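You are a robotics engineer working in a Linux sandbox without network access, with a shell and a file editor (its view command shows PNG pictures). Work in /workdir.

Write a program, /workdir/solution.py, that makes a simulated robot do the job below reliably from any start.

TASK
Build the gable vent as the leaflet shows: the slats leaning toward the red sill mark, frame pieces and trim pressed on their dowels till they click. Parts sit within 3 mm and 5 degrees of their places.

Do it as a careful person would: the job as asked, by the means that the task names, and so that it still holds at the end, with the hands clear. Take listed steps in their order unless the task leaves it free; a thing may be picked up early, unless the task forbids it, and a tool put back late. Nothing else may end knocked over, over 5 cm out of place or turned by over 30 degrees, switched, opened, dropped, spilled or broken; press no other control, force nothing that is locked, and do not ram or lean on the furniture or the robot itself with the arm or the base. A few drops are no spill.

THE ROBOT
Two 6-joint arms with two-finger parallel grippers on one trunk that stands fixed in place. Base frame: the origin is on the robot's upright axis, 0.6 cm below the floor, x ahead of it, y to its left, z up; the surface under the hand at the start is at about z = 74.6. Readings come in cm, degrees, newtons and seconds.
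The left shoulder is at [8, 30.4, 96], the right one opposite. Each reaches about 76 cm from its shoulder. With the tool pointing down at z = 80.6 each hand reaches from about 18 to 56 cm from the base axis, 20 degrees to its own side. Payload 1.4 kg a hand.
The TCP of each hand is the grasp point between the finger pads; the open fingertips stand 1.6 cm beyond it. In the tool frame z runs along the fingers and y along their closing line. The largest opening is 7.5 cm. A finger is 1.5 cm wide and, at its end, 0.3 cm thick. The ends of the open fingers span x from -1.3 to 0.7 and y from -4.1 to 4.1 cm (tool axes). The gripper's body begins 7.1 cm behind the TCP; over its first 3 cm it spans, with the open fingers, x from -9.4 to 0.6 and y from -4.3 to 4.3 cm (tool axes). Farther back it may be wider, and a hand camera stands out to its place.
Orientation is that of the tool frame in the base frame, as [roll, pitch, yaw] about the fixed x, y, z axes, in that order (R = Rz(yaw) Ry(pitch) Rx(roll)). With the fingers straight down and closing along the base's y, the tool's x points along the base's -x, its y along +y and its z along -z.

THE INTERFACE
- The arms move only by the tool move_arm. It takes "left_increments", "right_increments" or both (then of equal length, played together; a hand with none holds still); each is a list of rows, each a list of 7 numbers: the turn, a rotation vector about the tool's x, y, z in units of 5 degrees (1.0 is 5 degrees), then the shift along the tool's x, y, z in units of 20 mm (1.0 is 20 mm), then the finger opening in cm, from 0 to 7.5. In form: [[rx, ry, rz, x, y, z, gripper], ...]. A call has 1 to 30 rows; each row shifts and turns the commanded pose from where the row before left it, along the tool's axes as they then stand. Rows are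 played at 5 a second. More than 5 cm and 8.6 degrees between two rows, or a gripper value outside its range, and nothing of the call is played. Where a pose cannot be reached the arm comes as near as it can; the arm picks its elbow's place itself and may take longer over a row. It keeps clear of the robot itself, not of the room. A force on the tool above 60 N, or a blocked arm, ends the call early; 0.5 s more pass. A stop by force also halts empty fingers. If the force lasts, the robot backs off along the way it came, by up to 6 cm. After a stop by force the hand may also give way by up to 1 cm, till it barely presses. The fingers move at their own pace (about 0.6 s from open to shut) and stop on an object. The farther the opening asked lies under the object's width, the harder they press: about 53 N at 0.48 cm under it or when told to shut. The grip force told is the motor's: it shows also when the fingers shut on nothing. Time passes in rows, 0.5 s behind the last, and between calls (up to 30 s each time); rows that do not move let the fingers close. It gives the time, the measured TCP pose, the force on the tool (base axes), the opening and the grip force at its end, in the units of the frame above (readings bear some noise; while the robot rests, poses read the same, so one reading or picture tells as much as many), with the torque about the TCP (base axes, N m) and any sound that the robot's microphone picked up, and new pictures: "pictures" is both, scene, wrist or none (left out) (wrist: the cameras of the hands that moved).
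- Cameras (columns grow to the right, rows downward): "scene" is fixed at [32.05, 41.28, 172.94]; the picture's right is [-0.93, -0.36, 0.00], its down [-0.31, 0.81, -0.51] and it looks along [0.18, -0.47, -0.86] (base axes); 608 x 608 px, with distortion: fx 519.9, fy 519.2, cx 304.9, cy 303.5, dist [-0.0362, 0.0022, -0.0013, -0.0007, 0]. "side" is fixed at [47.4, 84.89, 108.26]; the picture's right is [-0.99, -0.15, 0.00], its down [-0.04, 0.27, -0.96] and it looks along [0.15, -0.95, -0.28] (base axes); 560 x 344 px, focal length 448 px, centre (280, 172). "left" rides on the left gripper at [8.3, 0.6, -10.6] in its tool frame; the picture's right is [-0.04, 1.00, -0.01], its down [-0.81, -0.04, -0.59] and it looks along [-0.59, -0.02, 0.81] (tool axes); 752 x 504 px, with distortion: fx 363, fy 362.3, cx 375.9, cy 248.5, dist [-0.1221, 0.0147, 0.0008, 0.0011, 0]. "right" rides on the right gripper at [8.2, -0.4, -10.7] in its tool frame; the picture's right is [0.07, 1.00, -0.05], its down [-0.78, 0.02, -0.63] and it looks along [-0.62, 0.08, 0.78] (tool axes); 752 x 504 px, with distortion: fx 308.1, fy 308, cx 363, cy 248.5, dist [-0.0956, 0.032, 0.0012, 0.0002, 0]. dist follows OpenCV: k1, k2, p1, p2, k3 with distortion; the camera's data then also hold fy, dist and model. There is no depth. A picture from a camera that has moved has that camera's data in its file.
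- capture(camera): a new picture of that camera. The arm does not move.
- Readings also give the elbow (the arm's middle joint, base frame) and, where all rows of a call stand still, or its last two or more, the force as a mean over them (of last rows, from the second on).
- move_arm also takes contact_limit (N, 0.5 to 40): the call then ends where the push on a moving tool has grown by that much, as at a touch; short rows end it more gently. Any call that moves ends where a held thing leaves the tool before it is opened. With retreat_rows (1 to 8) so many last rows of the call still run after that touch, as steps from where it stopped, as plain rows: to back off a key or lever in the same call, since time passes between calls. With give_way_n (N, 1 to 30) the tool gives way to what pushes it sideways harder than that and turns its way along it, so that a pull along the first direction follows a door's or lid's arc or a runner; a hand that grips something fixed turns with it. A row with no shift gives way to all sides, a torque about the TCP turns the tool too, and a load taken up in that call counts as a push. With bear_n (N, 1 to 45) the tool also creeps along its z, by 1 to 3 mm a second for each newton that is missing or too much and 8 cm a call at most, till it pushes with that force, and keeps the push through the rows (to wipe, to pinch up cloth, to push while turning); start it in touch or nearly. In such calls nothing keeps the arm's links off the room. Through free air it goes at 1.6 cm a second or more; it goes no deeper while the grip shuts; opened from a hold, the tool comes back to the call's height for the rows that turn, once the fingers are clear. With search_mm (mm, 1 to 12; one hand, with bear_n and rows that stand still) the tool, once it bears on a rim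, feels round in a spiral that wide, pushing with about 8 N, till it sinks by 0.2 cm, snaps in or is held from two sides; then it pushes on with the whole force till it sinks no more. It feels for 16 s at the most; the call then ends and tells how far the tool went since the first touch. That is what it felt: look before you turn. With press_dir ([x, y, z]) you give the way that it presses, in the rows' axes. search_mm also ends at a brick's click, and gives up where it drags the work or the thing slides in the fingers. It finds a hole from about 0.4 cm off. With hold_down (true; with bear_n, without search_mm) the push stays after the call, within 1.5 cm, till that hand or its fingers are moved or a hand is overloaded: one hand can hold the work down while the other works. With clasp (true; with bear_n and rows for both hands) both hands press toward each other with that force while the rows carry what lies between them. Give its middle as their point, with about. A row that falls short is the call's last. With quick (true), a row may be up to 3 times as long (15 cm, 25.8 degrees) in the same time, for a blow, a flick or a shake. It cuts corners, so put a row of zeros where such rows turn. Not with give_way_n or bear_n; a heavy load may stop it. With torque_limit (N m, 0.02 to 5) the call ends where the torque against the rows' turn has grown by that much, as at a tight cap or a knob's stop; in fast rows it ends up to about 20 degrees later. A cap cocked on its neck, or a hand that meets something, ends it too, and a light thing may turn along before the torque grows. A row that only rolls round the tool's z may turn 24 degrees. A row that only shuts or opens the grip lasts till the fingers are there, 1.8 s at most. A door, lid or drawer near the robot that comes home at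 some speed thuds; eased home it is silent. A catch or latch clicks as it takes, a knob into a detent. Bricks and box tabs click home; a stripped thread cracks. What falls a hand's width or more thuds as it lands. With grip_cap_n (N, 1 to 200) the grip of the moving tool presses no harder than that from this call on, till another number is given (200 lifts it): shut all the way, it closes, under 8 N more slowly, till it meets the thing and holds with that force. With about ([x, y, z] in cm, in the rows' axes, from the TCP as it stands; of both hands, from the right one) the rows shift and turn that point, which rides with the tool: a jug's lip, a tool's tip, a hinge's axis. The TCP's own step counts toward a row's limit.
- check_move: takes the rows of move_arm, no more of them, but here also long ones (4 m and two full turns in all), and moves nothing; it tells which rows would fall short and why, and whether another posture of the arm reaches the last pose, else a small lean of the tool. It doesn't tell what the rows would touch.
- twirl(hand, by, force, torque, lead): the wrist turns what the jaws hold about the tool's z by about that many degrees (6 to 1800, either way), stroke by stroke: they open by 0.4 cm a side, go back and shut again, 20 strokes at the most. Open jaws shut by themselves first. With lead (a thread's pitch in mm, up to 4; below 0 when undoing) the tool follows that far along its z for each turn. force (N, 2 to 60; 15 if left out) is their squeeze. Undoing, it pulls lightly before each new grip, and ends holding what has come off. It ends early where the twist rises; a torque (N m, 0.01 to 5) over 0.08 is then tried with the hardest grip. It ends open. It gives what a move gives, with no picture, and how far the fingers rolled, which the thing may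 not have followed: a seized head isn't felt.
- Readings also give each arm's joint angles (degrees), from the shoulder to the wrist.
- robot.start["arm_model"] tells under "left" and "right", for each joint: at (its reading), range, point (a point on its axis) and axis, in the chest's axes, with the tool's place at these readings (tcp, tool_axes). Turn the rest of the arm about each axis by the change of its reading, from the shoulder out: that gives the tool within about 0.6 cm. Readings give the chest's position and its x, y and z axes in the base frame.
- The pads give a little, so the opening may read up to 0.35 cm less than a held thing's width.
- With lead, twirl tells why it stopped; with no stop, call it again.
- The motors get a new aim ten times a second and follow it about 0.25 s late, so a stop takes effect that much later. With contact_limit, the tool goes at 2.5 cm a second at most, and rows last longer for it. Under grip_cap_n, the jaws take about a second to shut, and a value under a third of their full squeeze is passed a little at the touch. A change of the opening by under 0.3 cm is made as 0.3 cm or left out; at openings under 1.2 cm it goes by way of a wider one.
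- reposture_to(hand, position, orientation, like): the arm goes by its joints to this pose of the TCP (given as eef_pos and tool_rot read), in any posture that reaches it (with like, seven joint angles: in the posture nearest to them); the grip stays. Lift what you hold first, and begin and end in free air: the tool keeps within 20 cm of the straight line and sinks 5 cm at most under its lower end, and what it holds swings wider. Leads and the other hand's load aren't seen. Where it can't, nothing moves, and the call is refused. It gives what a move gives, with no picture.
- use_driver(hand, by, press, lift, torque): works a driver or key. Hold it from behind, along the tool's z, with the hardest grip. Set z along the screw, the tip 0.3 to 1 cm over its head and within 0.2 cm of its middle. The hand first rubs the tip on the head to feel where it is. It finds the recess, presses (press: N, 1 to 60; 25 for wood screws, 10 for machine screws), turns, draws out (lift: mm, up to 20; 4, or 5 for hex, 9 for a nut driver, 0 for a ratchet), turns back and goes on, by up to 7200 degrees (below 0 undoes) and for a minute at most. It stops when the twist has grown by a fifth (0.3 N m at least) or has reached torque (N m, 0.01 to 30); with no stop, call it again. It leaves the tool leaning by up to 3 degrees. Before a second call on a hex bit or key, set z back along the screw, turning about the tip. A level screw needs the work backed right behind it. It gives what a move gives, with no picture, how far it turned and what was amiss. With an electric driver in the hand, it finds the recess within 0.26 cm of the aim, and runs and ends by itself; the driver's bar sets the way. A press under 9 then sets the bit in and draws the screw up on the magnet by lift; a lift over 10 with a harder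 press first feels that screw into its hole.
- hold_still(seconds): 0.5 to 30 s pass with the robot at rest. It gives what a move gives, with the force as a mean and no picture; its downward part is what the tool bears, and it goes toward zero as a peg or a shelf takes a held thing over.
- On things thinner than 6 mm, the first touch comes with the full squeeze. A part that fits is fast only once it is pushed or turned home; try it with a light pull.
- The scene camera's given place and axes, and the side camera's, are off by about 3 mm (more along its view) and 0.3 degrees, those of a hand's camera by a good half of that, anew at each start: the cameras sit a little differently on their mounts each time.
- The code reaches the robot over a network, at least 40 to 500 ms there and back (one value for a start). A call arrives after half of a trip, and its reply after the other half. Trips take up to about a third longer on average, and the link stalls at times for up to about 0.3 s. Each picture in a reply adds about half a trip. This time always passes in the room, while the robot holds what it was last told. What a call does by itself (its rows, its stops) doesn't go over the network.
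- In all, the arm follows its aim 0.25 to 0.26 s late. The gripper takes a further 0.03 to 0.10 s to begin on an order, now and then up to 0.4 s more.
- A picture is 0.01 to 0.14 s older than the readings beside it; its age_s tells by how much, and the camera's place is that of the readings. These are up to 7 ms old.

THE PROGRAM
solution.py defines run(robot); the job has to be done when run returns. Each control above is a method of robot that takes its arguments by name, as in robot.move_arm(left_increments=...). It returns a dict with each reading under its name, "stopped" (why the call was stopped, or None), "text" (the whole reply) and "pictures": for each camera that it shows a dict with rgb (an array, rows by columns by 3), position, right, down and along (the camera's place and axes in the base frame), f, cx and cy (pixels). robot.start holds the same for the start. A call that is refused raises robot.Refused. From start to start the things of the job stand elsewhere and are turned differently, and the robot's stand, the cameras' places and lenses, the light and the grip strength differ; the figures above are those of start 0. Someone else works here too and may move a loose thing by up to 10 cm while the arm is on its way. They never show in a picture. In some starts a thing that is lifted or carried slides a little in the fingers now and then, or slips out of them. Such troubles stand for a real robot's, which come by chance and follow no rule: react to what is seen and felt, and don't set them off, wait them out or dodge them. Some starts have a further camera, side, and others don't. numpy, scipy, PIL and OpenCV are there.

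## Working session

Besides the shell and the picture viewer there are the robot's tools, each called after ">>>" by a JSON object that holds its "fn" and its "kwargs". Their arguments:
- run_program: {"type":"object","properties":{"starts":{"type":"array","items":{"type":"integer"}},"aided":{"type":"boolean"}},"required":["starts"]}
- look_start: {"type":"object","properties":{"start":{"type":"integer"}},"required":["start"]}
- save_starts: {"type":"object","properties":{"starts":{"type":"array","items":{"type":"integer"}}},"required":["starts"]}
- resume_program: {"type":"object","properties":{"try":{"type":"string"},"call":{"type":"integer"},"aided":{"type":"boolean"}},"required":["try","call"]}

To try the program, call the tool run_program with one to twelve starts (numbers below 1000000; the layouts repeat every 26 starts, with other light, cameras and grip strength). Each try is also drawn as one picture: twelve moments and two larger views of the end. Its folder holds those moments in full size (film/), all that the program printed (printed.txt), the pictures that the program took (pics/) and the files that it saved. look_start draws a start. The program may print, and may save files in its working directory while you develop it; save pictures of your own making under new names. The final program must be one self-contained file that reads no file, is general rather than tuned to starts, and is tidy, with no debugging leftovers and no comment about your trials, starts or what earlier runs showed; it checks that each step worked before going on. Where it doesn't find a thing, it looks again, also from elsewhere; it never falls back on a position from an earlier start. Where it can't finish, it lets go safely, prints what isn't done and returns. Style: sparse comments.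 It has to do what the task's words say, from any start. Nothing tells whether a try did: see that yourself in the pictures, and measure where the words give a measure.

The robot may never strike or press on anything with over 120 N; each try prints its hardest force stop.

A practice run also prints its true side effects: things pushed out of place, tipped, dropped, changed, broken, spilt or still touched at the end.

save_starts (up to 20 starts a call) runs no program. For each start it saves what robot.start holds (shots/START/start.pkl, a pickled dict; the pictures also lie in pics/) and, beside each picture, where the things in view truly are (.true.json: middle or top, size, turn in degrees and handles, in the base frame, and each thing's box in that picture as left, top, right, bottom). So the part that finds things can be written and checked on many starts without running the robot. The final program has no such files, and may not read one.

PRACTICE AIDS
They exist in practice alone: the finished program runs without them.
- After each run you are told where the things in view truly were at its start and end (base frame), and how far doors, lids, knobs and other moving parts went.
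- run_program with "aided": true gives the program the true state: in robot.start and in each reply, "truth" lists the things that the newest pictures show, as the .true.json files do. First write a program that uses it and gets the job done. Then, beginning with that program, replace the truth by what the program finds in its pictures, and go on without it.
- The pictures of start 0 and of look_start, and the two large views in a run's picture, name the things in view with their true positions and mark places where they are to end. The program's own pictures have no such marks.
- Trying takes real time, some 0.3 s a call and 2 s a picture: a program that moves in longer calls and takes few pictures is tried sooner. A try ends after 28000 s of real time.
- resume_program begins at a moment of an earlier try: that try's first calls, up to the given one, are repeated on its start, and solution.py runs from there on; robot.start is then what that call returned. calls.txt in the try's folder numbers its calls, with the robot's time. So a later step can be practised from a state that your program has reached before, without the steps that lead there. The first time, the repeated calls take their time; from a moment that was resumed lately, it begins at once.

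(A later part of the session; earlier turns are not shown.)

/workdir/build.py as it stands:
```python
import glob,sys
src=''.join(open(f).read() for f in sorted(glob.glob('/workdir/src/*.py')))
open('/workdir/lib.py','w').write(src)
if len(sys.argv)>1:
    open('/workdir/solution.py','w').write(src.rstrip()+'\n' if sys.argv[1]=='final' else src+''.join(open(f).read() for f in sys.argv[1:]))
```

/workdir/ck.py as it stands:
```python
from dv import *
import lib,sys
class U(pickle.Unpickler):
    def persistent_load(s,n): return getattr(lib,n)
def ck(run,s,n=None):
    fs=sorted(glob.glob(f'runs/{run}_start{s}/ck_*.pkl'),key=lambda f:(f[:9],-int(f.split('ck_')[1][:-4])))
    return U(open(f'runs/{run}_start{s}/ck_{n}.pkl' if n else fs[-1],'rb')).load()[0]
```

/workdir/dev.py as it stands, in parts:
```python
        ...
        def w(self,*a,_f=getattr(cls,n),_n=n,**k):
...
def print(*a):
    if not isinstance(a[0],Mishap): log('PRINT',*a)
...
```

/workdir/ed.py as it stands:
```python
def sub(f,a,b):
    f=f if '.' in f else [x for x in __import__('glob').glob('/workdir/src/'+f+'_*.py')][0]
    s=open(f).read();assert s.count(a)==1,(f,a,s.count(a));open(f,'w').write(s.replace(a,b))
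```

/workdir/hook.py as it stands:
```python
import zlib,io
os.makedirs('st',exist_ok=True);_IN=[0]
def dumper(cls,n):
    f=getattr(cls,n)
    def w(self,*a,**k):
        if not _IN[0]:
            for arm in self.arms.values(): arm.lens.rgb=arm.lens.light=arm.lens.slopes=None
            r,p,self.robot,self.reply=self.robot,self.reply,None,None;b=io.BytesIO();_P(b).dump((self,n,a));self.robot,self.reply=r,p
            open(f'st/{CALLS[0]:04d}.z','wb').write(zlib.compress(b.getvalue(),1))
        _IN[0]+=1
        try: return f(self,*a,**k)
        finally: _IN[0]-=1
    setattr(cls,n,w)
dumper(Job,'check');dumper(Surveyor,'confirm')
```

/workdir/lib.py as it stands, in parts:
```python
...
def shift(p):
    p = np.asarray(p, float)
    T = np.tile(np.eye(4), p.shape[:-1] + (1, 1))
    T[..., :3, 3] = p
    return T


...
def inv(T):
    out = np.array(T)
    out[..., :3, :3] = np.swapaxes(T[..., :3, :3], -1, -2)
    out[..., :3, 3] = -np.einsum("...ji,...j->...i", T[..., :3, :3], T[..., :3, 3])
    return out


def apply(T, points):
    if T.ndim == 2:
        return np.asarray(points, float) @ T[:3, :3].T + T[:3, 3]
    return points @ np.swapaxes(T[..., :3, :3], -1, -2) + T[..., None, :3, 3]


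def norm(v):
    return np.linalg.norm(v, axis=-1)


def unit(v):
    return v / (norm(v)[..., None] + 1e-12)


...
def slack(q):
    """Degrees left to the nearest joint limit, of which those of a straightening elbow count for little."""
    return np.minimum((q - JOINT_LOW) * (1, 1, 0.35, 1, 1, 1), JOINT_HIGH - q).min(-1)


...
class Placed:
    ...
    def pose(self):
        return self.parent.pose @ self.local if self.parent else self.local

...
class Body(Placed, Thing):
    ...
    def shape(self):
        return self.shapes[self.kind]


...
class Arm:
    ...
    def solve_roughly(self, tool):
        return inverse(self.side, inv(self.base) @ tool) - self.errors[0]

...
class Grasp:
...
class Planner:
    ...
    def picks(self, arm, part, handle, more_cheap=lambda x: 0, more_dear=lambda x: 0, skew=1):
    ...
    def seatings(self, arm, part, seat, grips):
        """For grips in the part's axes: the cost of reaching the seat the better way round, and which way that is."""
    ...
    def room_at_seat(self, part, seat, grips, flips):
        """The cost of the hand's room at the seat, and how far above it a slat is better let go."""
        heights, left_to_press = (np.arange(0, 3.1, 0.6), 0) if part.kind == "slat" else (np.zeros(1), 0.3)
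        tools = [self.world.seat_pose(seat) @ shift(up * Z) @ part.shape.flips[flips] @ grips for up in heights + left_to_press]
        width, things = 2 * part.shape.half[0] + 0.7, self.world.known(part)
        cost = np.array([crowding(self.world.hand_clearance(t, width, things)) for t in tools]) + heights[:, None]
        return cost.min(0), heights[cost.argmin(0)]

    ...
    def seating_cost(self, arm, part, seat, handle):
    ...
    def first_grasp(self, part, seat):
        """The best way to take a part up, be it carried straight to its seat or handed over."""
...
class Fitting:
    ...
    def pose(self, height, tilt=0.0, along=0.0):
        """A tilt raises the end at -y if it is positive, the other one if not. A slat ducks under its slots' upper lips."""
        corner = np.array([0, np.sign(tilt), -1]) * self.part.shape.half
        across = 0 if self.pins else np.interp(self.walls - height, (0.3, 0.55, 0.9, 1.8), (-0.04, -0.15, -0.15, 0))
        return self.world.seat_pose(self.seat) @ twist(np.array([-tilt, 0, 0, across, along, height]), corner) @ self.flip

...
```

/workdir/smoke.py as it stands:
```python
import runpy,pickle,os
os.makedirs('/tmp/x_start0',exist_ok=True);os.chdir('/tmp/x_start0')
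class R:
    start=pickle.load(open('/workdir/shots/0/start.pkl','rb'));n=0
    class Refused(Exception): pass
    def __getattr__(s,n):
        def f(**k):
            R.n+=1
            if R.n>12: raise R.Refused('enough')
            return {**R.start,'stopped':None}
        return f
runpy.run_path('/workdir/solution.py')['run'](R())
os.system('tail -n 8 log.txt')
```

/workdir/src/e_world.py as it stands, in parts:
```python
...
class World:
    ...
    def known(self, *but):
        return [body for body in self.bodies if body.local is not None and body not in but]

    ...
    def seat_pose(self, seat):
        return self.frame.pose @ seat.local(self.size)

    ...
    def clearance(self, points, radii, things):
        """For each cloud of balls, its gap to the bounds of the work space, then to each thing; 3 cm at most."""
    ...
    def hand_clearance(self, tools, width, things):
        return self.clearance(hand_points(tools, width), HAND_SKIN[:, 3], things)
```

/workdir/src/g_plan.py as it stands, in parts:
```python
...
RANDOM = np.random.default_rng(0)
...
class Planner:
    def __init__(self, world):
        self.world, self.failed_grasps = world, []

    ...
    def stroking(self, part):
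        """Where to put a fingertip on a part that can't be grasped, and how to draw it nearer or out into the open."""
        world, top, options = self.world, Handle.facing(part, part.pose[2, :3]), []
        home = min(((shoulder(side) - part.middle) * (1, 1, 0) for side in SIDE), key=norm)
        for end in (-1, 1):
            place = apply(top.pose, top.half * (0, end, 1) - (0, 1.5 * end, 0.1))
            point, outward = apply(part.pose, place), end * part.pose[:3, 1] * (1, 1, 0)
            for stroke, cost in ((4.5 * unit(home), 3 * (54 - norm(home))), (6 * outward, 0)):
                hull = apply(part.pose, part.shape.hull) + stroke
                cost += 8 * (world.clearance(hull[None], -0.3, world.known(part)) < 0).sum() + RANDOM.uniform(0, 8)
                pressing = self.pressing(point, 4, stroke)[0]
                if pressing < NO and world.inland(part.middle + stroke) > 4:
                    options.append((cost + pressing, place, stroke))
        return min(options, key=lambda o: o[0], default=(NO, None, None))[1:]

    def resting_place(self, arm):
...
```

```bash
cd /workdir && cat > /tmp/e.py <<'E'
from ed import sub
sub('g','''            for stroke, cost in ((4.5 * unit(home), 3 * (54 - norm(home))), (6 * outward, 0)):
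                hull = apply(part.pose, part.shape.hull) + stroke
                cost += 8 * (world.clearance(hull[None], -0.3, world.known(part)) < 0).sum() + RANDOM.uniform(0, 8)
''','''            for stroke, cost in ((3.3 * unit(home), 3 * (54 - norm(home))), (6 * outward, 0)):
                way = shift(np.linspace(0 * Z, stroke, 6)) @ part.pose
                gaps = world.clearance(apply(way, part.shape.hull), 0, world.known(part))
                shoved = (gaps.min(0) < np.minimum(gaps[0], 0) - 0.15).sum()
                cost += shoved * (8 + 40 * self.strokes) + RANDOM.uniform(0, 8)
''')
sub('g','''                    options.append((cost + pressing, place, stroke))
''','''                    options.append((cost + pressing, place, stroke))
        self.strokes += 1
''')
sub('g','''self.world, self.failed_grasps = world, []''','''self.world, self.failed_grasps, self.strokes = world, [], 0''')
E
python3 - < /tmp/e.py && python3 build.py dev.py hook.py && cat > /tmp/a.py <<'E'
from ck import *
job=ck('033',79,725);w=job.world;P=job.planner;P.strokes=0
part=[p for p in w.parts if not p.fixed][0];seat=job.seats[-1];p0=part.pose.copy();b=min(w.boards,key=lambda b:norm(b.middle-part.middle));b0=b.pose.copy()
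pl,st=P.stroking(part);print(pl,st)
part.local=shift(st)@p0;b.local=shift(st)@b0
for k in range(3): print(P.stroking(part))
E
python3 - < /tmp/a.py; ls runs/033_start57 | head -30; grep -h adrift runs/033_*/log.txt; sed -n '/def side_room/,/def path_gaps/p' src/g_plan.py
```

```text
[0.   5.05 0.64] [-3.27  0.44  0.  ]
(array([ 0.  , -5.05,  0.64]), array([ 1.8 ,  5.72, -0.  ]))
(array([0.  , 5.05, 0.64]), array([-1.8 , -5.72,  0.  ]))
(array([0.  , 5.05, 0.64]), array([-1.8 , -5.72,  0.  ]))
calls.txt
ck_171.pkl
ck_228.pkl
ck_359.pkl
ck_40.pkl
ck_439.pkl
ck_479.pkl
ck_533.pkl
ck_575.pkl
ck_620.pkl
ck_662.pkl
ck_711.pkl
ck_785.pkl
ck_834.pkl
film
film.png
log.txt
ov
pics
printed.txt
rec.pkl
solution.py
st
503  adrift 1 [-1.   -0.01 -0.82  0.35  1.61  0.1 ] [ 19. -36.  20. -45.   2.   0.]
544  adrift 1 [-1.52 -0.04 -1.11  0.79  1.87  0.53] [ 18. -36.  19. -45.   2.   1.]
 86  adrift 1 [-1.7   2.63 -6.31  3.39  1.42  1.04] [ 18. -32.  14. -42.   1.   1.]
 91  adrift 1 [-0.06 -0.75  2.03 -0.93  0.03  0.18] [-37.  41. -26. -16. -31.  66.]
261   adrift 1 [ 0.03 -1.1   2.61 -1.14  0.01 -0.18] [-34.  58. -42. -29.  -1.   2.]
715   adrift 1 [ 0.25  0.8  -1.81  1.08 -0.23 -0.09] [-34.  60. -49. -23.  -1.  -1.]
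184   adrift 1 [ 0.   -0.9   1.71 -0.56 -0.04  0.08] [ 24.  51. -27. -35.  16.  48.]
775   adrift 1 [ 0.21 -0.96  1.65 -0.54 -0.08 -0.43] [ 28.  59. -49. -24.  -2. -11.]
836    adrift 1 [-0.12 -1.26  1.76 -0.47  0.04  0.52] [-20.  58. -36. -36.  -9. -29.]
556   adrift 1 [-0.11 -1.    1.67 -0.77  0.16  0.12] [ 38.  51. -33. -30.   2.   1.]
221   adrift 1 [ 0.2  -0.84  2.12 -1.06  0.02  0.01] [ 43.  52. -38. -28.  -9. -38.]
638   adrift 1 [-0.04 -1.5   3.18 -2.08 -0.19  0.04] [ 26.  57. -45. -28.  -0.  -1.]
621    adrift 1 [ 0.09 -0.86  1.65 -0.89  0.23 -0.14] [ 17.  53. -26. -27.   2. -25.]
789   adrift 1 [ 0.22 -0.86  1.72 -0.6   0.07  0.01] [ 65.  62. -47. -37. -50. -65.]
151    adrift 1 [ 0.52 -0.27 -0.78  1.61  0.16 -0.89] [  52.   14.   42. -107.  -25.   47.]
268    adrift 1 [ 0.26 -0.55  1.76 -0.89  0.45 -0.73] [ -6.  49. -10. -67.  25.  40.]
687   adrift 1 [ 0.18  0.63 -2.18  1.9   0.75 -0.6 ] [ 54.  60. -47. -21. -14. 112.]
771    adrift 1 [ 0.08 -1.74  3.65 -1.58 -0.03 -0.01] [-29.  73. -49. -28.  34. -97.]
    def side_room(self, poses):
        """How far the frame's outline stays from all that lies on the table."""
        frame = self.world.frame
        points = np.vstack([apply(b.pose, b.shape.hull) for b in self.world.known(frame) if b.parent is None] + [0 * Z])
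        points = points[np.unique(np.rint(points[:, :2]), axis=0, return_index=True)[1]]

        def room(some):
            out = abs(apply(inv(some), points[abs(points[:, 1]) < 40]))
            return np.maximum(out[..., 0] - frame.shape.half[0], out[..., 1] - frame.shape.half[1]).min(-1, initial=4)
        return in_batches(room, poses, 300)

    def spot_cost(self, poses, seats):
        """How hard it is to reach the seats with the frame at these poses."""
        world, total = self.world, 0
        x, bulk = np.zeros((18, 7)), np.vstack([HAND_BALLS[1:4], grid((-8.8, 0), (-4.2, 4.2), [-7.4], [1.3])])
        x[:, [WAY, TILT, DEPTH]] = grid((-1, 1), range(-48, 49, 12), [1])
        for seat in seats:
            parts = [p for p in world.known() if p.kind == seat.kind and not p.fixed]
            half, costs = world.shapes[seat.kind].half, []
            grips = seat.local(world.size) @ Handle(shift((2 * half[2] + 2) * Z), half).tools(x)
            balls = apply(poses[:, None] @ grips, bulk[:, :3])
            cramped = shortage((box_distance(balls, TRUNK[:1]) - bulk[:, 3]).min(2) - 3, 0.3, 3)
            for arm in world.arms.values():
                far_side = sum(p.middle[1] * SIDE[arm.side] for p in parts) < 0
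                reach = strain(arm.solve_roughly(shift(X) @ poses[:, None] @ grips))
                costs.append((reach + cramped + (x[:, TILT] / 35) ** 2 + grazing(grips)).min(1) + 3 * far_side)
            middles = apply(poses, world.size * seat.place[None])[:, 0, :2]
            stretch = np.min([norm(middles - shoulder(side)[:2]) for side in SIDE], 0) * (seat.kind != "slat")
            total = total + np.min(costs, 0) / 2 + (np.maximum(stretch - 50, 0) / 3.5) ** 2
        return total

    def frame_way(self, seats, margin):
        """Poses that lead the frame between its neighbours to a spot that is better by a margin, if there is one."""
        world, frame = self.world, self.world.frame

        def unpack(cells):
            moves = (cells - start) * (2, 1, 7.5)
            return shift(frame.middle + moves * (1, 1, 0)) @ turn("z", heading(frame.pose[:2, 0]) + moves[:, 2])

        start, size = np.array([22, 30, 28]), (31, 61, 57)
        cells = grid(*(range(1, n - 1) for n in size)).astype(int)
        places = frame.middle[:2] + (cells - start)[:, :2] * (2, 1)
        cells = cells[(world.inland(places) > 5) & (abs(places[:, 1]) < max(abs(frame.middle[1]) + 2, 22))]
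        corners = apply(unpack(cells), CORNERS[::2] * frame.shape.half)[..., 0]
        cells = cells[(corners.max(1) < world.farthest) & (corners.min(1) > 15)]
        room = self.side_room(unpack(cells))
        toll, length = np.full((2, *size), 1e6)
        toll[tuple(cells.T)] = 3 * np.maximum(1.5 - room, 0) ** 2 + 1e6 * (room < -2.2)
        steps = grid(*[(-1, 0, 1)] * 3).astype(int)
        length[tuple(start)], strides = 0, norm(steps * (2, 1, 2))
        for _ in range(70):
            length = np.minimum(length, grey_erosion(length, structure=-strides.reshape(3, 3, 3)) + toll)
        costs = (length[tuple(cells.T)] / 25 + shortage(room, 0.5, 3)
                 + shortage(world.inland(apply(unpack(cells), frame.shape.dowels)).min(1), 0.8, 3))
        index = RANDOM.permutation(np.flatnonzero((costs < NO) & (unpack(cells)[:, 0, 3] < 58)))[:4000]
        if not len(index):
            return []
        costs = costs[index] + in_batches(lambda poses: self.spot_cost(poses, seats), unpack(cells[index]), 500)
        if costs.min() + margin > self.spot_cost(frame.pose[None], seats)[0]:
            return []
        way = [cells[index[costs.argmin()]]]
        while (way[-1] != start).any():
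            way.append(way[-1] + steps[np.argmin(length[tuple((way[-1] + steps).T)] + 0.99 * strides)])
        way = np.array(way[::-1], float)
        for _ in range(2):
            way[1:-1] = (way[:-2] + way[1:-1] + way[2:]) / 3
        return unpack(way)

    def frame_grasp(self, way):
        """The grasp on the frame or a piece of it that goes farthest along a way, and that part of the way."""
        world, frame = self.world, self.world.frame
        handles = [Handle(shift(centre) @ turn("z", 90 * (half[0] > half[1])), np.r_[np.sort(half[:2]), half[2]])
                   for centre, half in frame.shape.boxes[1:]]
        handles += [Handle(part.local, part.shape.half) for part in world.parts if part.fixed and part.kind != "slat"]
        things, options = world.known(*world.stack(frame)), []
        for handle, arm in itertools.product(handles, world.arms.values()):
            def reached(poses, grips):
                return np.all([slack(arm.solve_roughly(shift(up * Z) @ poses @ grips)) > 3 for up in (0, 3)], 0)

            def undone(good):
                left = 1 - np.cumprod(good, 0).mean(0)
                return 20 * left + 5 * (left > 0)

            some = way[np.linspace(1, len(way) - 1, 5).astype(int), None]
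            x, costs = self.picks(arm, frame, handle, lambda x: undone(reached(some, handle.tools(x))), skew=0)
            for k in varied(x, costs, 15):
                grasp = Grasp(arm, handle, x[k], costs[k])
                good = reached(way, grasp.tool) & (world.hand_clearance(way @ grasp.tool, grasp.opening, things).min(1) > 0.05)
                cost = grasp.cost - undone(reached(some[:, 0], grasp.tool)) + undone(good)
                options.append((cost, grasp, way[:np.cumprod(good).sum()]))
        return min((o for o in options if len(o[2]) > 1), key=lambda o: o[0], default=(NO, None, []))[1:]

    def path_gaps(self, arm, q, width):
```

```bash
cd /workdir && grep -n -v " see \|offs\|felt\|settle" runs/033_start70/log.txt | sed -n '/fill >sill trim/,$p;' | cut -c1-170 | head -80; grep -n "fill >\|MISHAP" runs/033_start70/log.txt | tail -14
```

```text
700:871 fill >sill trim
701:871  fetch >sill trim
702:871   close_on short trim@[ 61 -39  76] G(r c9.0 [  0.2  -0.9 -11.3   0.9   0.7 -21.9   0.2])
707:881   lift R G(r c9.0 [  0.2  -0.9 -11.3   0.9   0.7 -21.9   0.2])
708:882  get_ready R >sill trim
711:885   seating 1.9 rel 0.0
712:885  mount R >sill trim
726:907  press   
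729:917   !! heard : snap
732:922 truth ([37.1, -8.5, 81.4], 171.0, 0) ([39.1, 3.8, 75.6], -9.0, 0)
733:923 PRINT The vent is built.
734:923 END 2612s 367cpu MB 366
405:487 fill >slat 2
439:525 fill >slat 1
472:570 fill >left trim
506:620 fill >right trim
541:667 fill >head trim
553:683   MISHAP no way to hand the short trim over
564:694 fill >head trim
569:697   MISHAP no way to hand the short trim over
591:720 fill >head trim
603:736   MISHAP no way to hand the short trim over
614:748 fill >head trim
619:751   MISHAP no way to hand the short trim over
641:774 fill >head trim
700:871 fill >sill trim
```

```bash
cd /workdir && sed -n 541,699p runs/033_start70/log.txt | cut -c1-170
```

```text
667 fill >head trim
667  fetch >head trim
667   close_on short trim@[ 48 -40  76] G(r c19.8 [ 0.7 -0.6 49.8  0.6  1.   0.4  0. ])
672    see r SH60/77 
672    see s fr60/50 SH71/14 [-0.15  0.03  0.1  -0.    0.06  0.01]
676    settle 0.01/0.13 in 3
678    settle 0.03/0.15 in 1
679   lift R G(r c19.8 [ 0.7 -0.6 49.8  0.6  1.   0.4  0. ])
680  get_ready R >head trim
683   see r SH70/54 
683   see s fr68/46 SH0/0 [ 0.91  0.72 -0.38  0.02  0.11  0.11]
683   seating 52.7 rel 0.0
683   MISHAP no way to hand the short trim over
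683 survey 
686  see s fr50/86 
689  see l fr74/32 
692  see l  
694  take_stock 
694   see s fr50/86 
694   see l fr76/30 
694   see l  
694 bring_frame 
694 FRAME 39,4,-9
694 fill >head trim
694  get_ready R >head trim
697   see r bo69/122 sh79/103 SH72/54 
697   see s fr50/86 SH0/0 [ 0.08 -0.2   0.08 -0.01  0.02  0.  ]
697   seating 52.8 rel 0.0
697   MISHAP no way to hand the short trim over
697 set_down R
701 survey 
704  see s bo68/102 fr71/25 
708  see l  
711  see l  
716  see r bo80/133 
719  see r bo58/160 fr68/30 
720  take_stock 
720   see s bo62/102 fr71/25 
720   see l  
720   see l  
720   see r bo80/133 
720   see r bo59/160 fr70/29 
720   found short trim@[ 48 -48  75] 0.82 [0. 0. 1.]
720   see s bo64/102 fr71/25 
720   see l  
720   see l  
720   see r bo77/133 sh71/103 
720   see r bo58/161 fr69/29 
720 bring_frame 
720 FRAME 39,4,-9
720 fill >head trim
720  fetch >head trim
720   close_on short trim@[ 48 -48  75] G(r c19.8 [ 0.5 -0.7 50.3  0.7  1.2  0.   0.1])
724    see r bo61/154 SH56/75 
724    see s fr71/101 SH83/16 [-0.11 -0.16  0.08  0.04  0.03  0.03]
728    settle 0.07/0.13 in 3
731    settle 0.13/0.15 in 2
732   lift R G(r c19.8 [ 0.5 -0.7 50.3  0.7  1.2  0.   0.1])
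733  get_ready R >head trim
736   see r bo70/137 SH76/50 
736   see s fr61/101 SH0/0 [0.34 0.27 0.44 0.01 0.09 0.09]
736   seating 53.1 rel 0.0
736   MISHAP no way to hand the short trim over
736 survey 
739  see s fr64/88 
743  see l  
746  see l  
748  take_stock 
748   see s fr64/88 
748   see l  
748   see l  
748 bring_frame 
748 FRAME 39,4,-9
748 fill >head trim
748  get_ready R >head trim
751   see r bo65/130 SH73/50 
751   see s fr64/88 SH0/0 [ 0.15 -0.26  0.11 -0.03  0.01  0.01]
751   seating 53.3 rel 0.0
751   MISHAP no way to hand the short trim over
751 set_down R
755 survey 
758  see s bo61/103 fr68/26 
762  see l  
765  see l bo81/111 
770  see r bo83/117 
773  see r  
774  take_stock 
774   see s bo63/103 fr68/26 
774   see l  
774   see l bo80/112 
774   see r bo81/117 
774   see r  
774   found short trim@[ 48 -47  75] 0.82 [ 0. -0.  1.]
774   see s bo63/103 fr68/26 
774   see l  
774   see l bo81/112 
774   see r bo84/117 
774   see r sh77/101 
774 bring_frame 
774 FRAME 39,4,-9
774 fill >head trim
774  fetch >head trim
774   close_on short trim@[ 48 -48  75] G(r c20.0 [ -0.4   0.4 -51.    0.7   1.2  -0.5  -0. ])
778    see r bo56/157 SH59/75 
778    see s fr70/101 SH83/16 [ 0.28  0.37  0.   -0.04 -0.04  0.03]
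780    settle 0.05/0.13 in 1
782    settle 0.12/0.15 in 1
783   lift R G(r c20.0 [ -0.4   0.4 -51.    0.7   1.2  -0.5  -0. ])
784  get_ready R >head trim
787   see r bo68/131 SH66/48 
787   see s fr66/87 SH0/0 [ 1.73  0.1   0.05 -0.02 -0.   -0.02]
787   seating 11.8 rel 0.0
787  mount R >head trim
789   adrift 1 [ 0.22 -0.86  1.72 -0.6   0.07  0.01] [ 65.  62. -47. -37. -50. -65.]
793   see l fr67/56 bo76/131 SH65/98 
793   see r lo69/155 bo75/105 SH64/48 [ 0.61 -0.27 -0.06 -0.01 -0.03 -0.08]
793   offs [0.25 0.27 3.92] [0.25 0.26 4.02]
797   settle 0.12/0.12 in 3
800   see l fr67/56 bo76/131 SH67/92 
800   see r lo71/102 SH63/49 [-0.03 -0.03 -0.19 -0.02 -0.01 -0.01]
801   settle 0.05/0.1 in 1
803   felt [0.37 0.02 1.51] [0.23 0.02 1.44]
807   see l fr67/55 bo76/131 SH66/94 
807   see r SH62/47 [ 0.98  1.16 -0.12  0.01  0.46  0.05]
807   offs [-0.04  0.22  2.  ] [-0.06  0.22  2.14]
811   settle 0.17/0.12 in 3
814   see l fr67/55 bo76/131 SH65/100 
814   see r lo72/135 bo75/102 SH65/48 [ 0.12 -0.37  0.08 -0.   -0.37 -0.05]
817   settle 0.09/0.1 in 3
819   felt [-0.02  0.1   0.78] [-0.06  0.1   0.68]
823   see l fr67/55 bo76/131 SH71/88 
823   see r bo64/101 SH68/30 [-0.41  0.33  0.11  0.06 -0.26 -0.01]
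823   offs [-0.01 -0.03  1.3 ] [-0.06 -0.03  1.08]
826   settle 0.07/0.12 in 2
829   see l fr68/55 bo76/131 SH60/101 
829   see r lo67/137 lo76/103 bo74/101 SH66/48 [ 0.28 -0.25 -0.13 -0.05  0.2   0.  ]
833   settle 0.40/0.1 in 4
835   felt [ 0.28 -0.09  1.07] [ 0.2  -0.1   0.93]
839   see l fr69/55 bo76/131 SH68/92 
839   see r SH68/30 [-0.54  0.09  0.2  -0.01  0.07  0.05]
839   offs [ 0.22 -0.04  1.4 ] [ 0.11 -0.05  1.08]
840   settle 0.10/0.12 in 0
843   see l fr68/55 bo76/131 SH69/89 
843   see r lo71/103 SH65/47 [ 0.04 -0.45 -0.13  0.   -0.11 -0.02]
845   settle 0.04/0.1 in 2
847   felt [-0.12 -0.09 -0.07] [-0.14 -0.09 -0.01]
851   see l fr67/55 bo76/131 SH65/89 
851   see r SH0/0 [-0.07  0.11 -0.03 -0.01  0.14  0.02]
851   offs [-0.02 -0.06  0.18] [-0.06 -0.06  0.13]
856  see l fr69/54 bo76/131 SH75/109 
856  see r lo79/182 bo70/119 SH88/75 [ 0.12  0.18  0.16 -0.02 -0.04 -0.  ]
856  press   
861   see l fr51/70 bo74/136 SH73/146 [-0.01 -0.    0.07  0.02  0.    0.  ]
863   settle 0.08/0.12 in 1
866   !! heard : snap
871  see l lo84/123 fr56/40 bo77/132 SH71/146 
871  see r SH0/0 [-0.03 -0.04  0.28 -0.   -0.    0.03]
871 truth ([41.1, 16.1, 81.4], -9.0, 0) ([39.1, 3.8, 75.6], -9.0, 0)
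871 CHECKPOINT sill trim
```

```bash
cd /workdir && cat sd.py; ls runs/033_start70/st | tr '\n' ' ' | tail -c 400; cat > /tmp/a.py <<'E'
from sd import *
job=st('033',70,694)
job=job[0] if isinstance(job,tuple) else job
w=job.world;P=job.planner;arm=w.arms['right'];part=arm.held;seat=job.seats[-2]
grips=inv(part.local)[None]
r,f=P.seatings(arm,part,seat,grips);print(r,f,P.room_at_seat(part,seat,grips,f))
for fl in part.shape.flips[:2]:
  for s in (-1.5*Z,3.5*Z+1.4*X):
    q=arm.solve_roughly(shift(s)@w.seat_pose(seat)@fl@grips);print(q,lib.slack(q))
t=w.seat_pose(seat)@shift(.3*Z)@part.shape.flips[f]@grips
print(w.hand_clearance(t,2*part.shape.half[0]+.7,w.known(part)),[b.kind for b in w.known(part)])
print(grips)
E
python3 - < /tmp/a.py
```

```text
from ck import *
import zlib,io
def st(run,s,c):
    f=max(x for x in glob.glob(f'runs/{run}_start{s}/st/*.z') if int(x[-6:-2])<=c)
    job,n,a=U(io.BytesIO(zlib.decompress(open(f,'rb').read()))).load();job.planner=lib.Planner(job.world);return job
def why(job):
    w=job.world;arm=[a for a in job.arms.values() if a.held][0];seat=[s for s in job.seats if not s.part][0];p=arm.held;g=inv(p.local)
    c,flip,h=job.planner.seating(arm,seat);T=w.seat_pose(seat)@flip@g;th=w.known(p)
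    gaps=w.hand_clearance(T[None],2*p.shape.half[0]+.7,th)[0]
    print(f'cost {c:.1f} reach',job.planner.seatings(arm,p,seat,g[None])[0],'tip',apply(g,[0,0,TIP]),'tilt',np.degrees(np.arccos(-g[2,2])).round(1),[(n,round(x,2)) for n,x in zip(['bounds']+[t.kind for t in th],gaps.tolist()) if x<1.5],'q',arm.solve(T))
 0496.z 0501.z 0506.z 0514.z 0519.z 0522.z 0527.z 0536.z 0541.z 0548.z 0559.z 0564.z 0567.z 0572.z 0579.z 0584.z 0589.z 0597.z 0602.z 0607.z 0617.z 0621.z 0629.z 0634.z 0640.z 0647.z 0652.z 0657.z 0664.z 0669.z 0680.z 0694.z 0721.z 0733.z 0748.z 0775.z 0784.z 0790.z 0797.z 0804.z 0811.z 0820.z 0826.z 0836.z 0840.z 0848.z 0853.z 0859.z 0868.z 0873.z 0882.z 0887.z 0892.z 0899.z 0904.z 0909.z 0919.z [52.66] [1] (array([0.14]), array([0.]))
[[  43.89   86.11 -160.4   108.5    37.72  139.8 ]] [-110.5]
[[  42.98   82.01 -169.82  122.58   37.2   140.73]] [-124.58]
[[ 64.19  68.59 -46.82 -39.37 -45.88 -65.7 ]] [6.01]
[[ 62.78  70.44 -61.7  -27.7  -45.46 -63.78]] [0.81]
[[3.   3.   3.   3.   3.   3.   1.39 3.   3.   3.   3.   3.   2.42 3.   2.97 3.  ]] ['frame', 'board', 'board', 'left jamb', 'right jamb', 'rail', 'rail', 'slat', 'slat', 'slat', 'slat', 'slat', 'long trim', 'long trim', 'short trim']
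[[[ 0.01 -1.    0.01  0.01]
  [-0.66 -0.    0.75 -1.86]
  [-0.75 -0.01 -0.66  1.07]
  [ 0.    0.    0.    1.  ]]]
```

```bash
cd /workdir && cat > /tmp/e.py <<'E'
from ed import sub
sub('g','''            x, costs = self.picks(arm, part, handle, *self.seating_cost(arm, part, seat, handle))
            options.append(Grasp(arm, handle, x[0], costs[0]))
''','''            reach, room = self.seating_cost(arm, part, seat, handle)
            x, costs = self.picks(arm, part, handle, reach, room)
            options.append(Grasp(arm, handle, x[0], costs[0] + np.clip(1.5 * (reach(x[:1])[0] - 7), 0, 8)))
''')
E
python3 - < /tmp/e.py && python3 build.py dev.py hook.py && cat > /tmp/a.py <<'E'
from ck import *
job=ck('033',70,667);w=job.world;P=job.planner;P.strokes=0
for part in [p for p in w.parts if not p.fixed]:
    g=P.first_grasp(part,job.seats[-2]);print(part.middle,g.cost,g.tool)
E
python3 - < /tmp/a.py; sed -n '/fill >head rail/,/CHECKPOINT/p' runs/033_start57/log.txt | cut -c1-150 | grep -v "see [ls]"
```

```text
[ 48.26 -40.42  75.93] 26.051131985548807 [[-0.   -1.    0.   -0.01]
 [-0.63  0.01  0.78 -1.13]
 [-0.78  0.   -0.63  1.01]
 [ 0.    0.    0.    1.  ]]
[ 60.82 -39.26  75.94] 24.964917221812975 [[-0.24 -0.96 -0.16  0.26]
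 [-0.83  0.29 -0.47  5.14]
 [ 0.5   0.02 -0.87  1.25]
 [ 0.    0.    0.    1.  ]]
228 fill >head rail
228  fetch >head rail
228   close_on rail@[ 55 -33  78] G(r c7.0 [  0.3   0.7 -15.9   1.1   0.6  -0.    0.8])
232    see r bo70/137 sl71/134 sl78/126 sl80/114 fr65/62 RA83/95 
235    settle 0.04/0.13 in 2
238    settle 0.17/0.15 in 2
239   lift R G(r c7.0 [  0.3   0.7 -15.9   1.1   0.6  -0.    0.8])
240  get_ready R >head rail
243   see r bo67/141 sl76/116 sl80/111 sl83/105 fr59/105 RA71/81 
243   seating 3.1 rel 0.0
243  mount R >head rail
249   see r ri65/275 fr64/203 le76/173 lo59/168 bo20/113 RA47/81 [ 1.32  0.63  0.21 -0.01 -0.03  0.3 ]
249   offs [0.07 0.36 7.4 ] [0.03 0.35 7.74]
251   settle 0.07/0.12 in 1
254   see r ri73/279 le77/188 fr66/170 lo74/173 bo33/111 RA68/82 [ 0.27  0.88 -0.11 -0.04 -0.25 -0.13]
257   settle 0.05/0.1 in 3
259   felt [ 0.03 -0.2   1.75] [ 0.03 -0.2   1.71]
263   see r ri66/237 le79/207 fr73/120 lo66/102 bo74/112 RA65/82 [-0.06 -0.59 -0.22  0.    0.17 -0.36]
263   offs [0.06 0.01 1.4 ] [0.13 0.01 1.41]
266   settle 0.06/0.07 in 3
267   felt [0.13 0.1  1.05] [0.06 0.1  1.04]
271   see r ri66/249 le79/200 fr71/142 bo76/119 lo28/49 RA67/82 [ 0.41 -0.17 -0.01 -0.    0.   -0.05]
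271   offs [-0.58  0.03  1.13] [-0.61  0.03  1.28]
275   settle 0.02/0.07 in 4
276   felt [0.04 0.08 1.08] [0.08 0.08 1.06]
280   see r ri67/265 le78/196 fr72/135 bo77/114 RA65/81 [ 0.35 -0.18  0.03  0.    0.02 -0.05]
280   offs [-0.33 -0.06  1.14] [-0.35 -0.06  1.22]
290   settle 0.08/0.07 in 10
291   felt [-0.13  0.15  1.  ] [-0.13  0.15  1.04]
295   see r ri70/290 le77/203 fr71/145 bo77/114 RA73/82 [ 0.09 -0.14  0.05  0.01 -0.02  0.01]
295   offs [-0.38 -0.06  1.54] [-0.4  -0.06  1.59]
299   settle 0.07/0.07 in 4
300   felt [0.02 0.2  0.99] [-0.01  0.2   1.03]
304   see r ri67/270 le78/200 fr71/140 bo75/118 lo30/48 RA69/81 [ 0.1   0.04 -0.   -0.02  0.08 -0.12]
307   see r ri67/270 le78/202 fr70/141 bo77/117 lo16/61 RA70/81 [-0.04 -0.04  0.01 -0.   -0.   -0.02]
307   offs [-0.31  0.06  1.05] [-0.4   0.06  1.12]
309   settle 0.05/0.07 in 2
310   felt [0.18 0.2  0.95] [0.17 0.2  0.94]
314   see r ri67/264 le79/200 fr71/133 bo75/114 RA69/81 [ 0.19  0.04 -0.05 -0.01  0.   -0.01]
314   offs [-0.18 -0.    1.04] [-0.19 -0.    1.08]
319   settle 0.05/0.07 in 5
320   felt [0.05 0.15 0.9 ] [0.06 0.15 0.93]
324   see r ri69/292 le77/204 fr69/146 bo75/112 RA73/81 [-0.32 -0.12  0.03  0.01 -0.06  0.05]
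324   offs [-0.19 -0.07  1.55] [-0.22 -0.07  1.59]
327   settle 0.05/0.07 in 3
328   felt [0.   0.24 0.88] [-0.    0.24  0.93]
332   see r ri69/280 le78/205 fr71/147 bo77/115 RA68/81 [ 0.23  0.13 -0.02 -0.01  0.05 -0.08]
332   offs [-0.33  0.08  1.32] [-0.34  0.08  1.43]
334   settle 0.06/0.07 in 2
335   felt [ 0.18  0.2  -0.08] [0.13 0.19 0.01]
339   see r ri68/235 le79/192 fr73/110 bo75/116 RA72/81 [-0.1  -0.24 -0.1   0.01 -0.04  0.05]
339   offs [0.04 0.   0.11] [-0.02  0.    0.15]
344  see r ri65/287 fr61/199 le77/182 lo78/168 bo45/112 bo21/43 RA76/83 [ 0.45 -0.06  0.06  0.   -0.05 -0.06]
344  press   
352   settle 0.07/0.12 in 2
354   !! heard : snap
359  see r RA0/0 [-0.07 -0.06  0.16  0.01 -0.02  0.02]
359 truth ([45.0, 7.7, 78.7], -13.0, 0) ([42.2, -4.0, 75.7], -13.0, 0)
359 CHECKPOINT sill rail
```

```bash
cd /workdir && sed -n '/fill >head rail/,/CHECKPOINT/p' runs/033_start57/log.txt | cut -c1-150 | grep "see [l]"; ./ov 033 57 2 1 280l 280r 304l 304r
```

```text
249   see l bo65/152 fr59/128 RA59/77 
254   see l bo69/152 fr56/126 RA73/71 
263   see l bo69/152 fr69/91 RA70/72 
271   see l bo69/152 ri57/101 fr66/92 RA75/71 
280   see l bo70/151 fr65/92 RA76/67 
295   see l bo70/149 fr58/113 RA69/69 
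304   see l bo70/145 fr66/92 RA75/68 
307   see l bo71/144 ri58/104 fr67/92 RA77/67 
314   see l bo71/142 fr66/92 RA72/73 
324   see l bo70/142 fr66/98 RA72/70 
332   see l bo71/142 ri58/101 fr68/90 RA74/69 
339   see l bo71/142 ri55/109 fr68/92 RA64/72 
344  see l bo72/139 fr64/129 ri59/110 RA70/100 
349   see l fr60/189 ri73/188 le73/109 bo26/137 RA69/147 [-0.1  -0.06  0.06 -0.    0.01  0.02]
359  see l bo32/131 lo21/50 ri74/199 fr66/160 le71/124 RA72/135 
```

View /workdir/v/m.png

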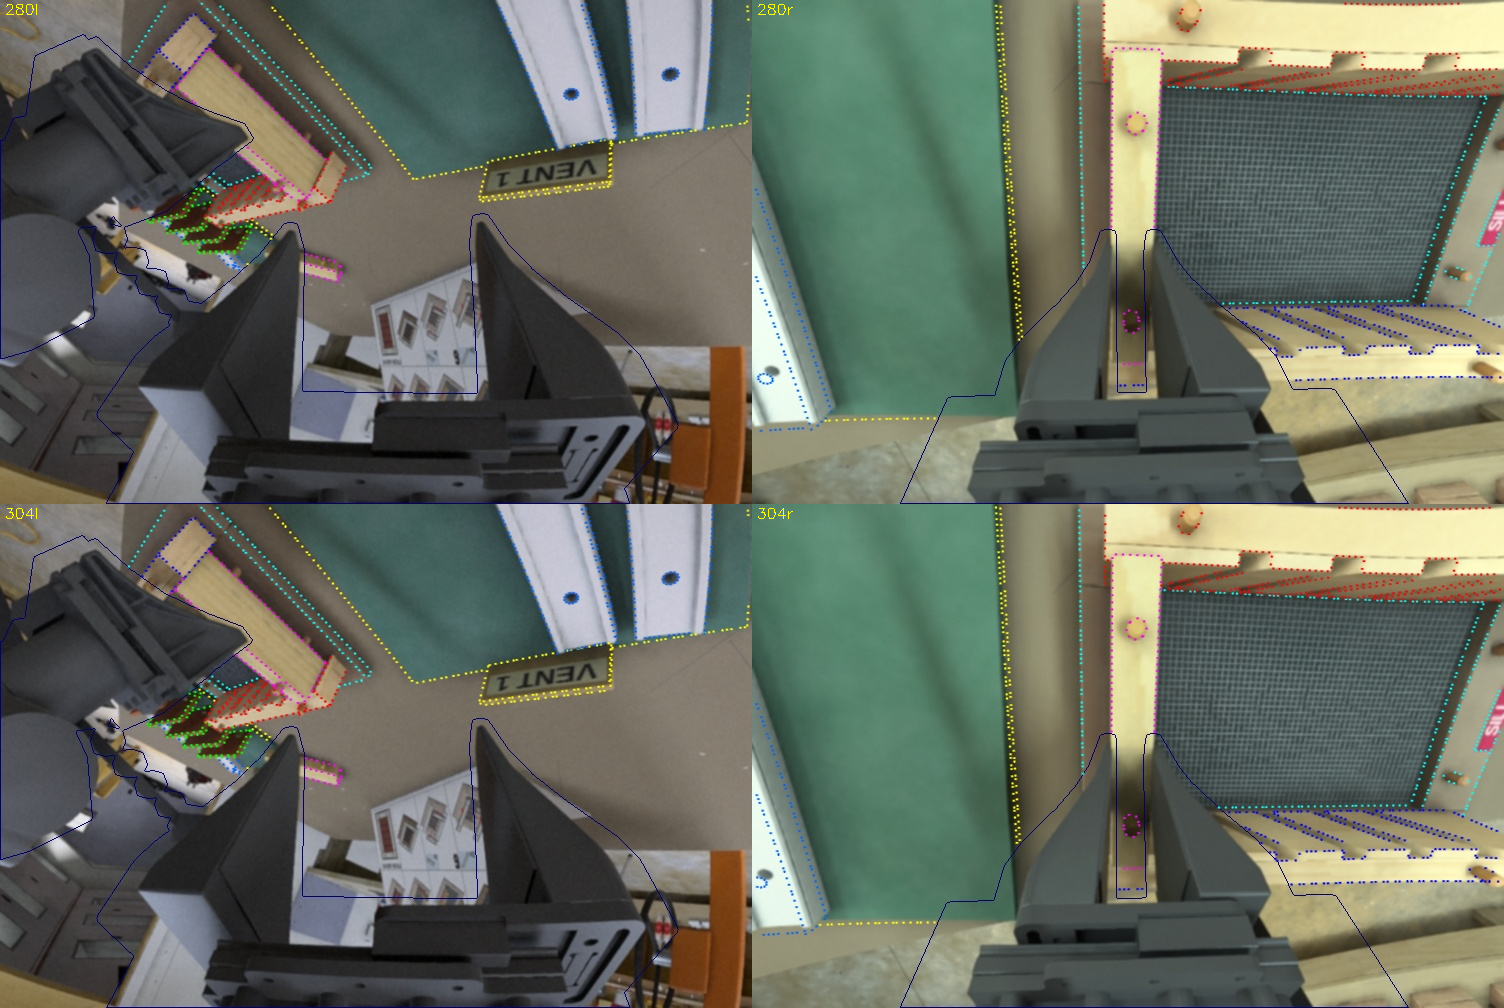

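```bash
cd /workdir && python3 build.py dev.py hook.py && python3 smoke.py; df -h /workdir | tail -1
```

```text
 10  adrift 2 [  42.75  -21.4    14.43   55.86   22.34 -113.81] [ 12.   7.  11. -18.   1. -12.]
 12  see l fr62/101 
 12 PRINT Stopping: enough
 12 give_up 
 12  PRINT enough
 12  PRINT enough
 12 PRINT Not done: left jamb, right jamb, head rail, sill rail, slat 5, slat 4, slat 3, slat 2, slat 1, left trim, right trim, head trim, sill trim
 12 END 1s 2cpu MB 146
/dev/vda        252G   21G   61G  25% /
```

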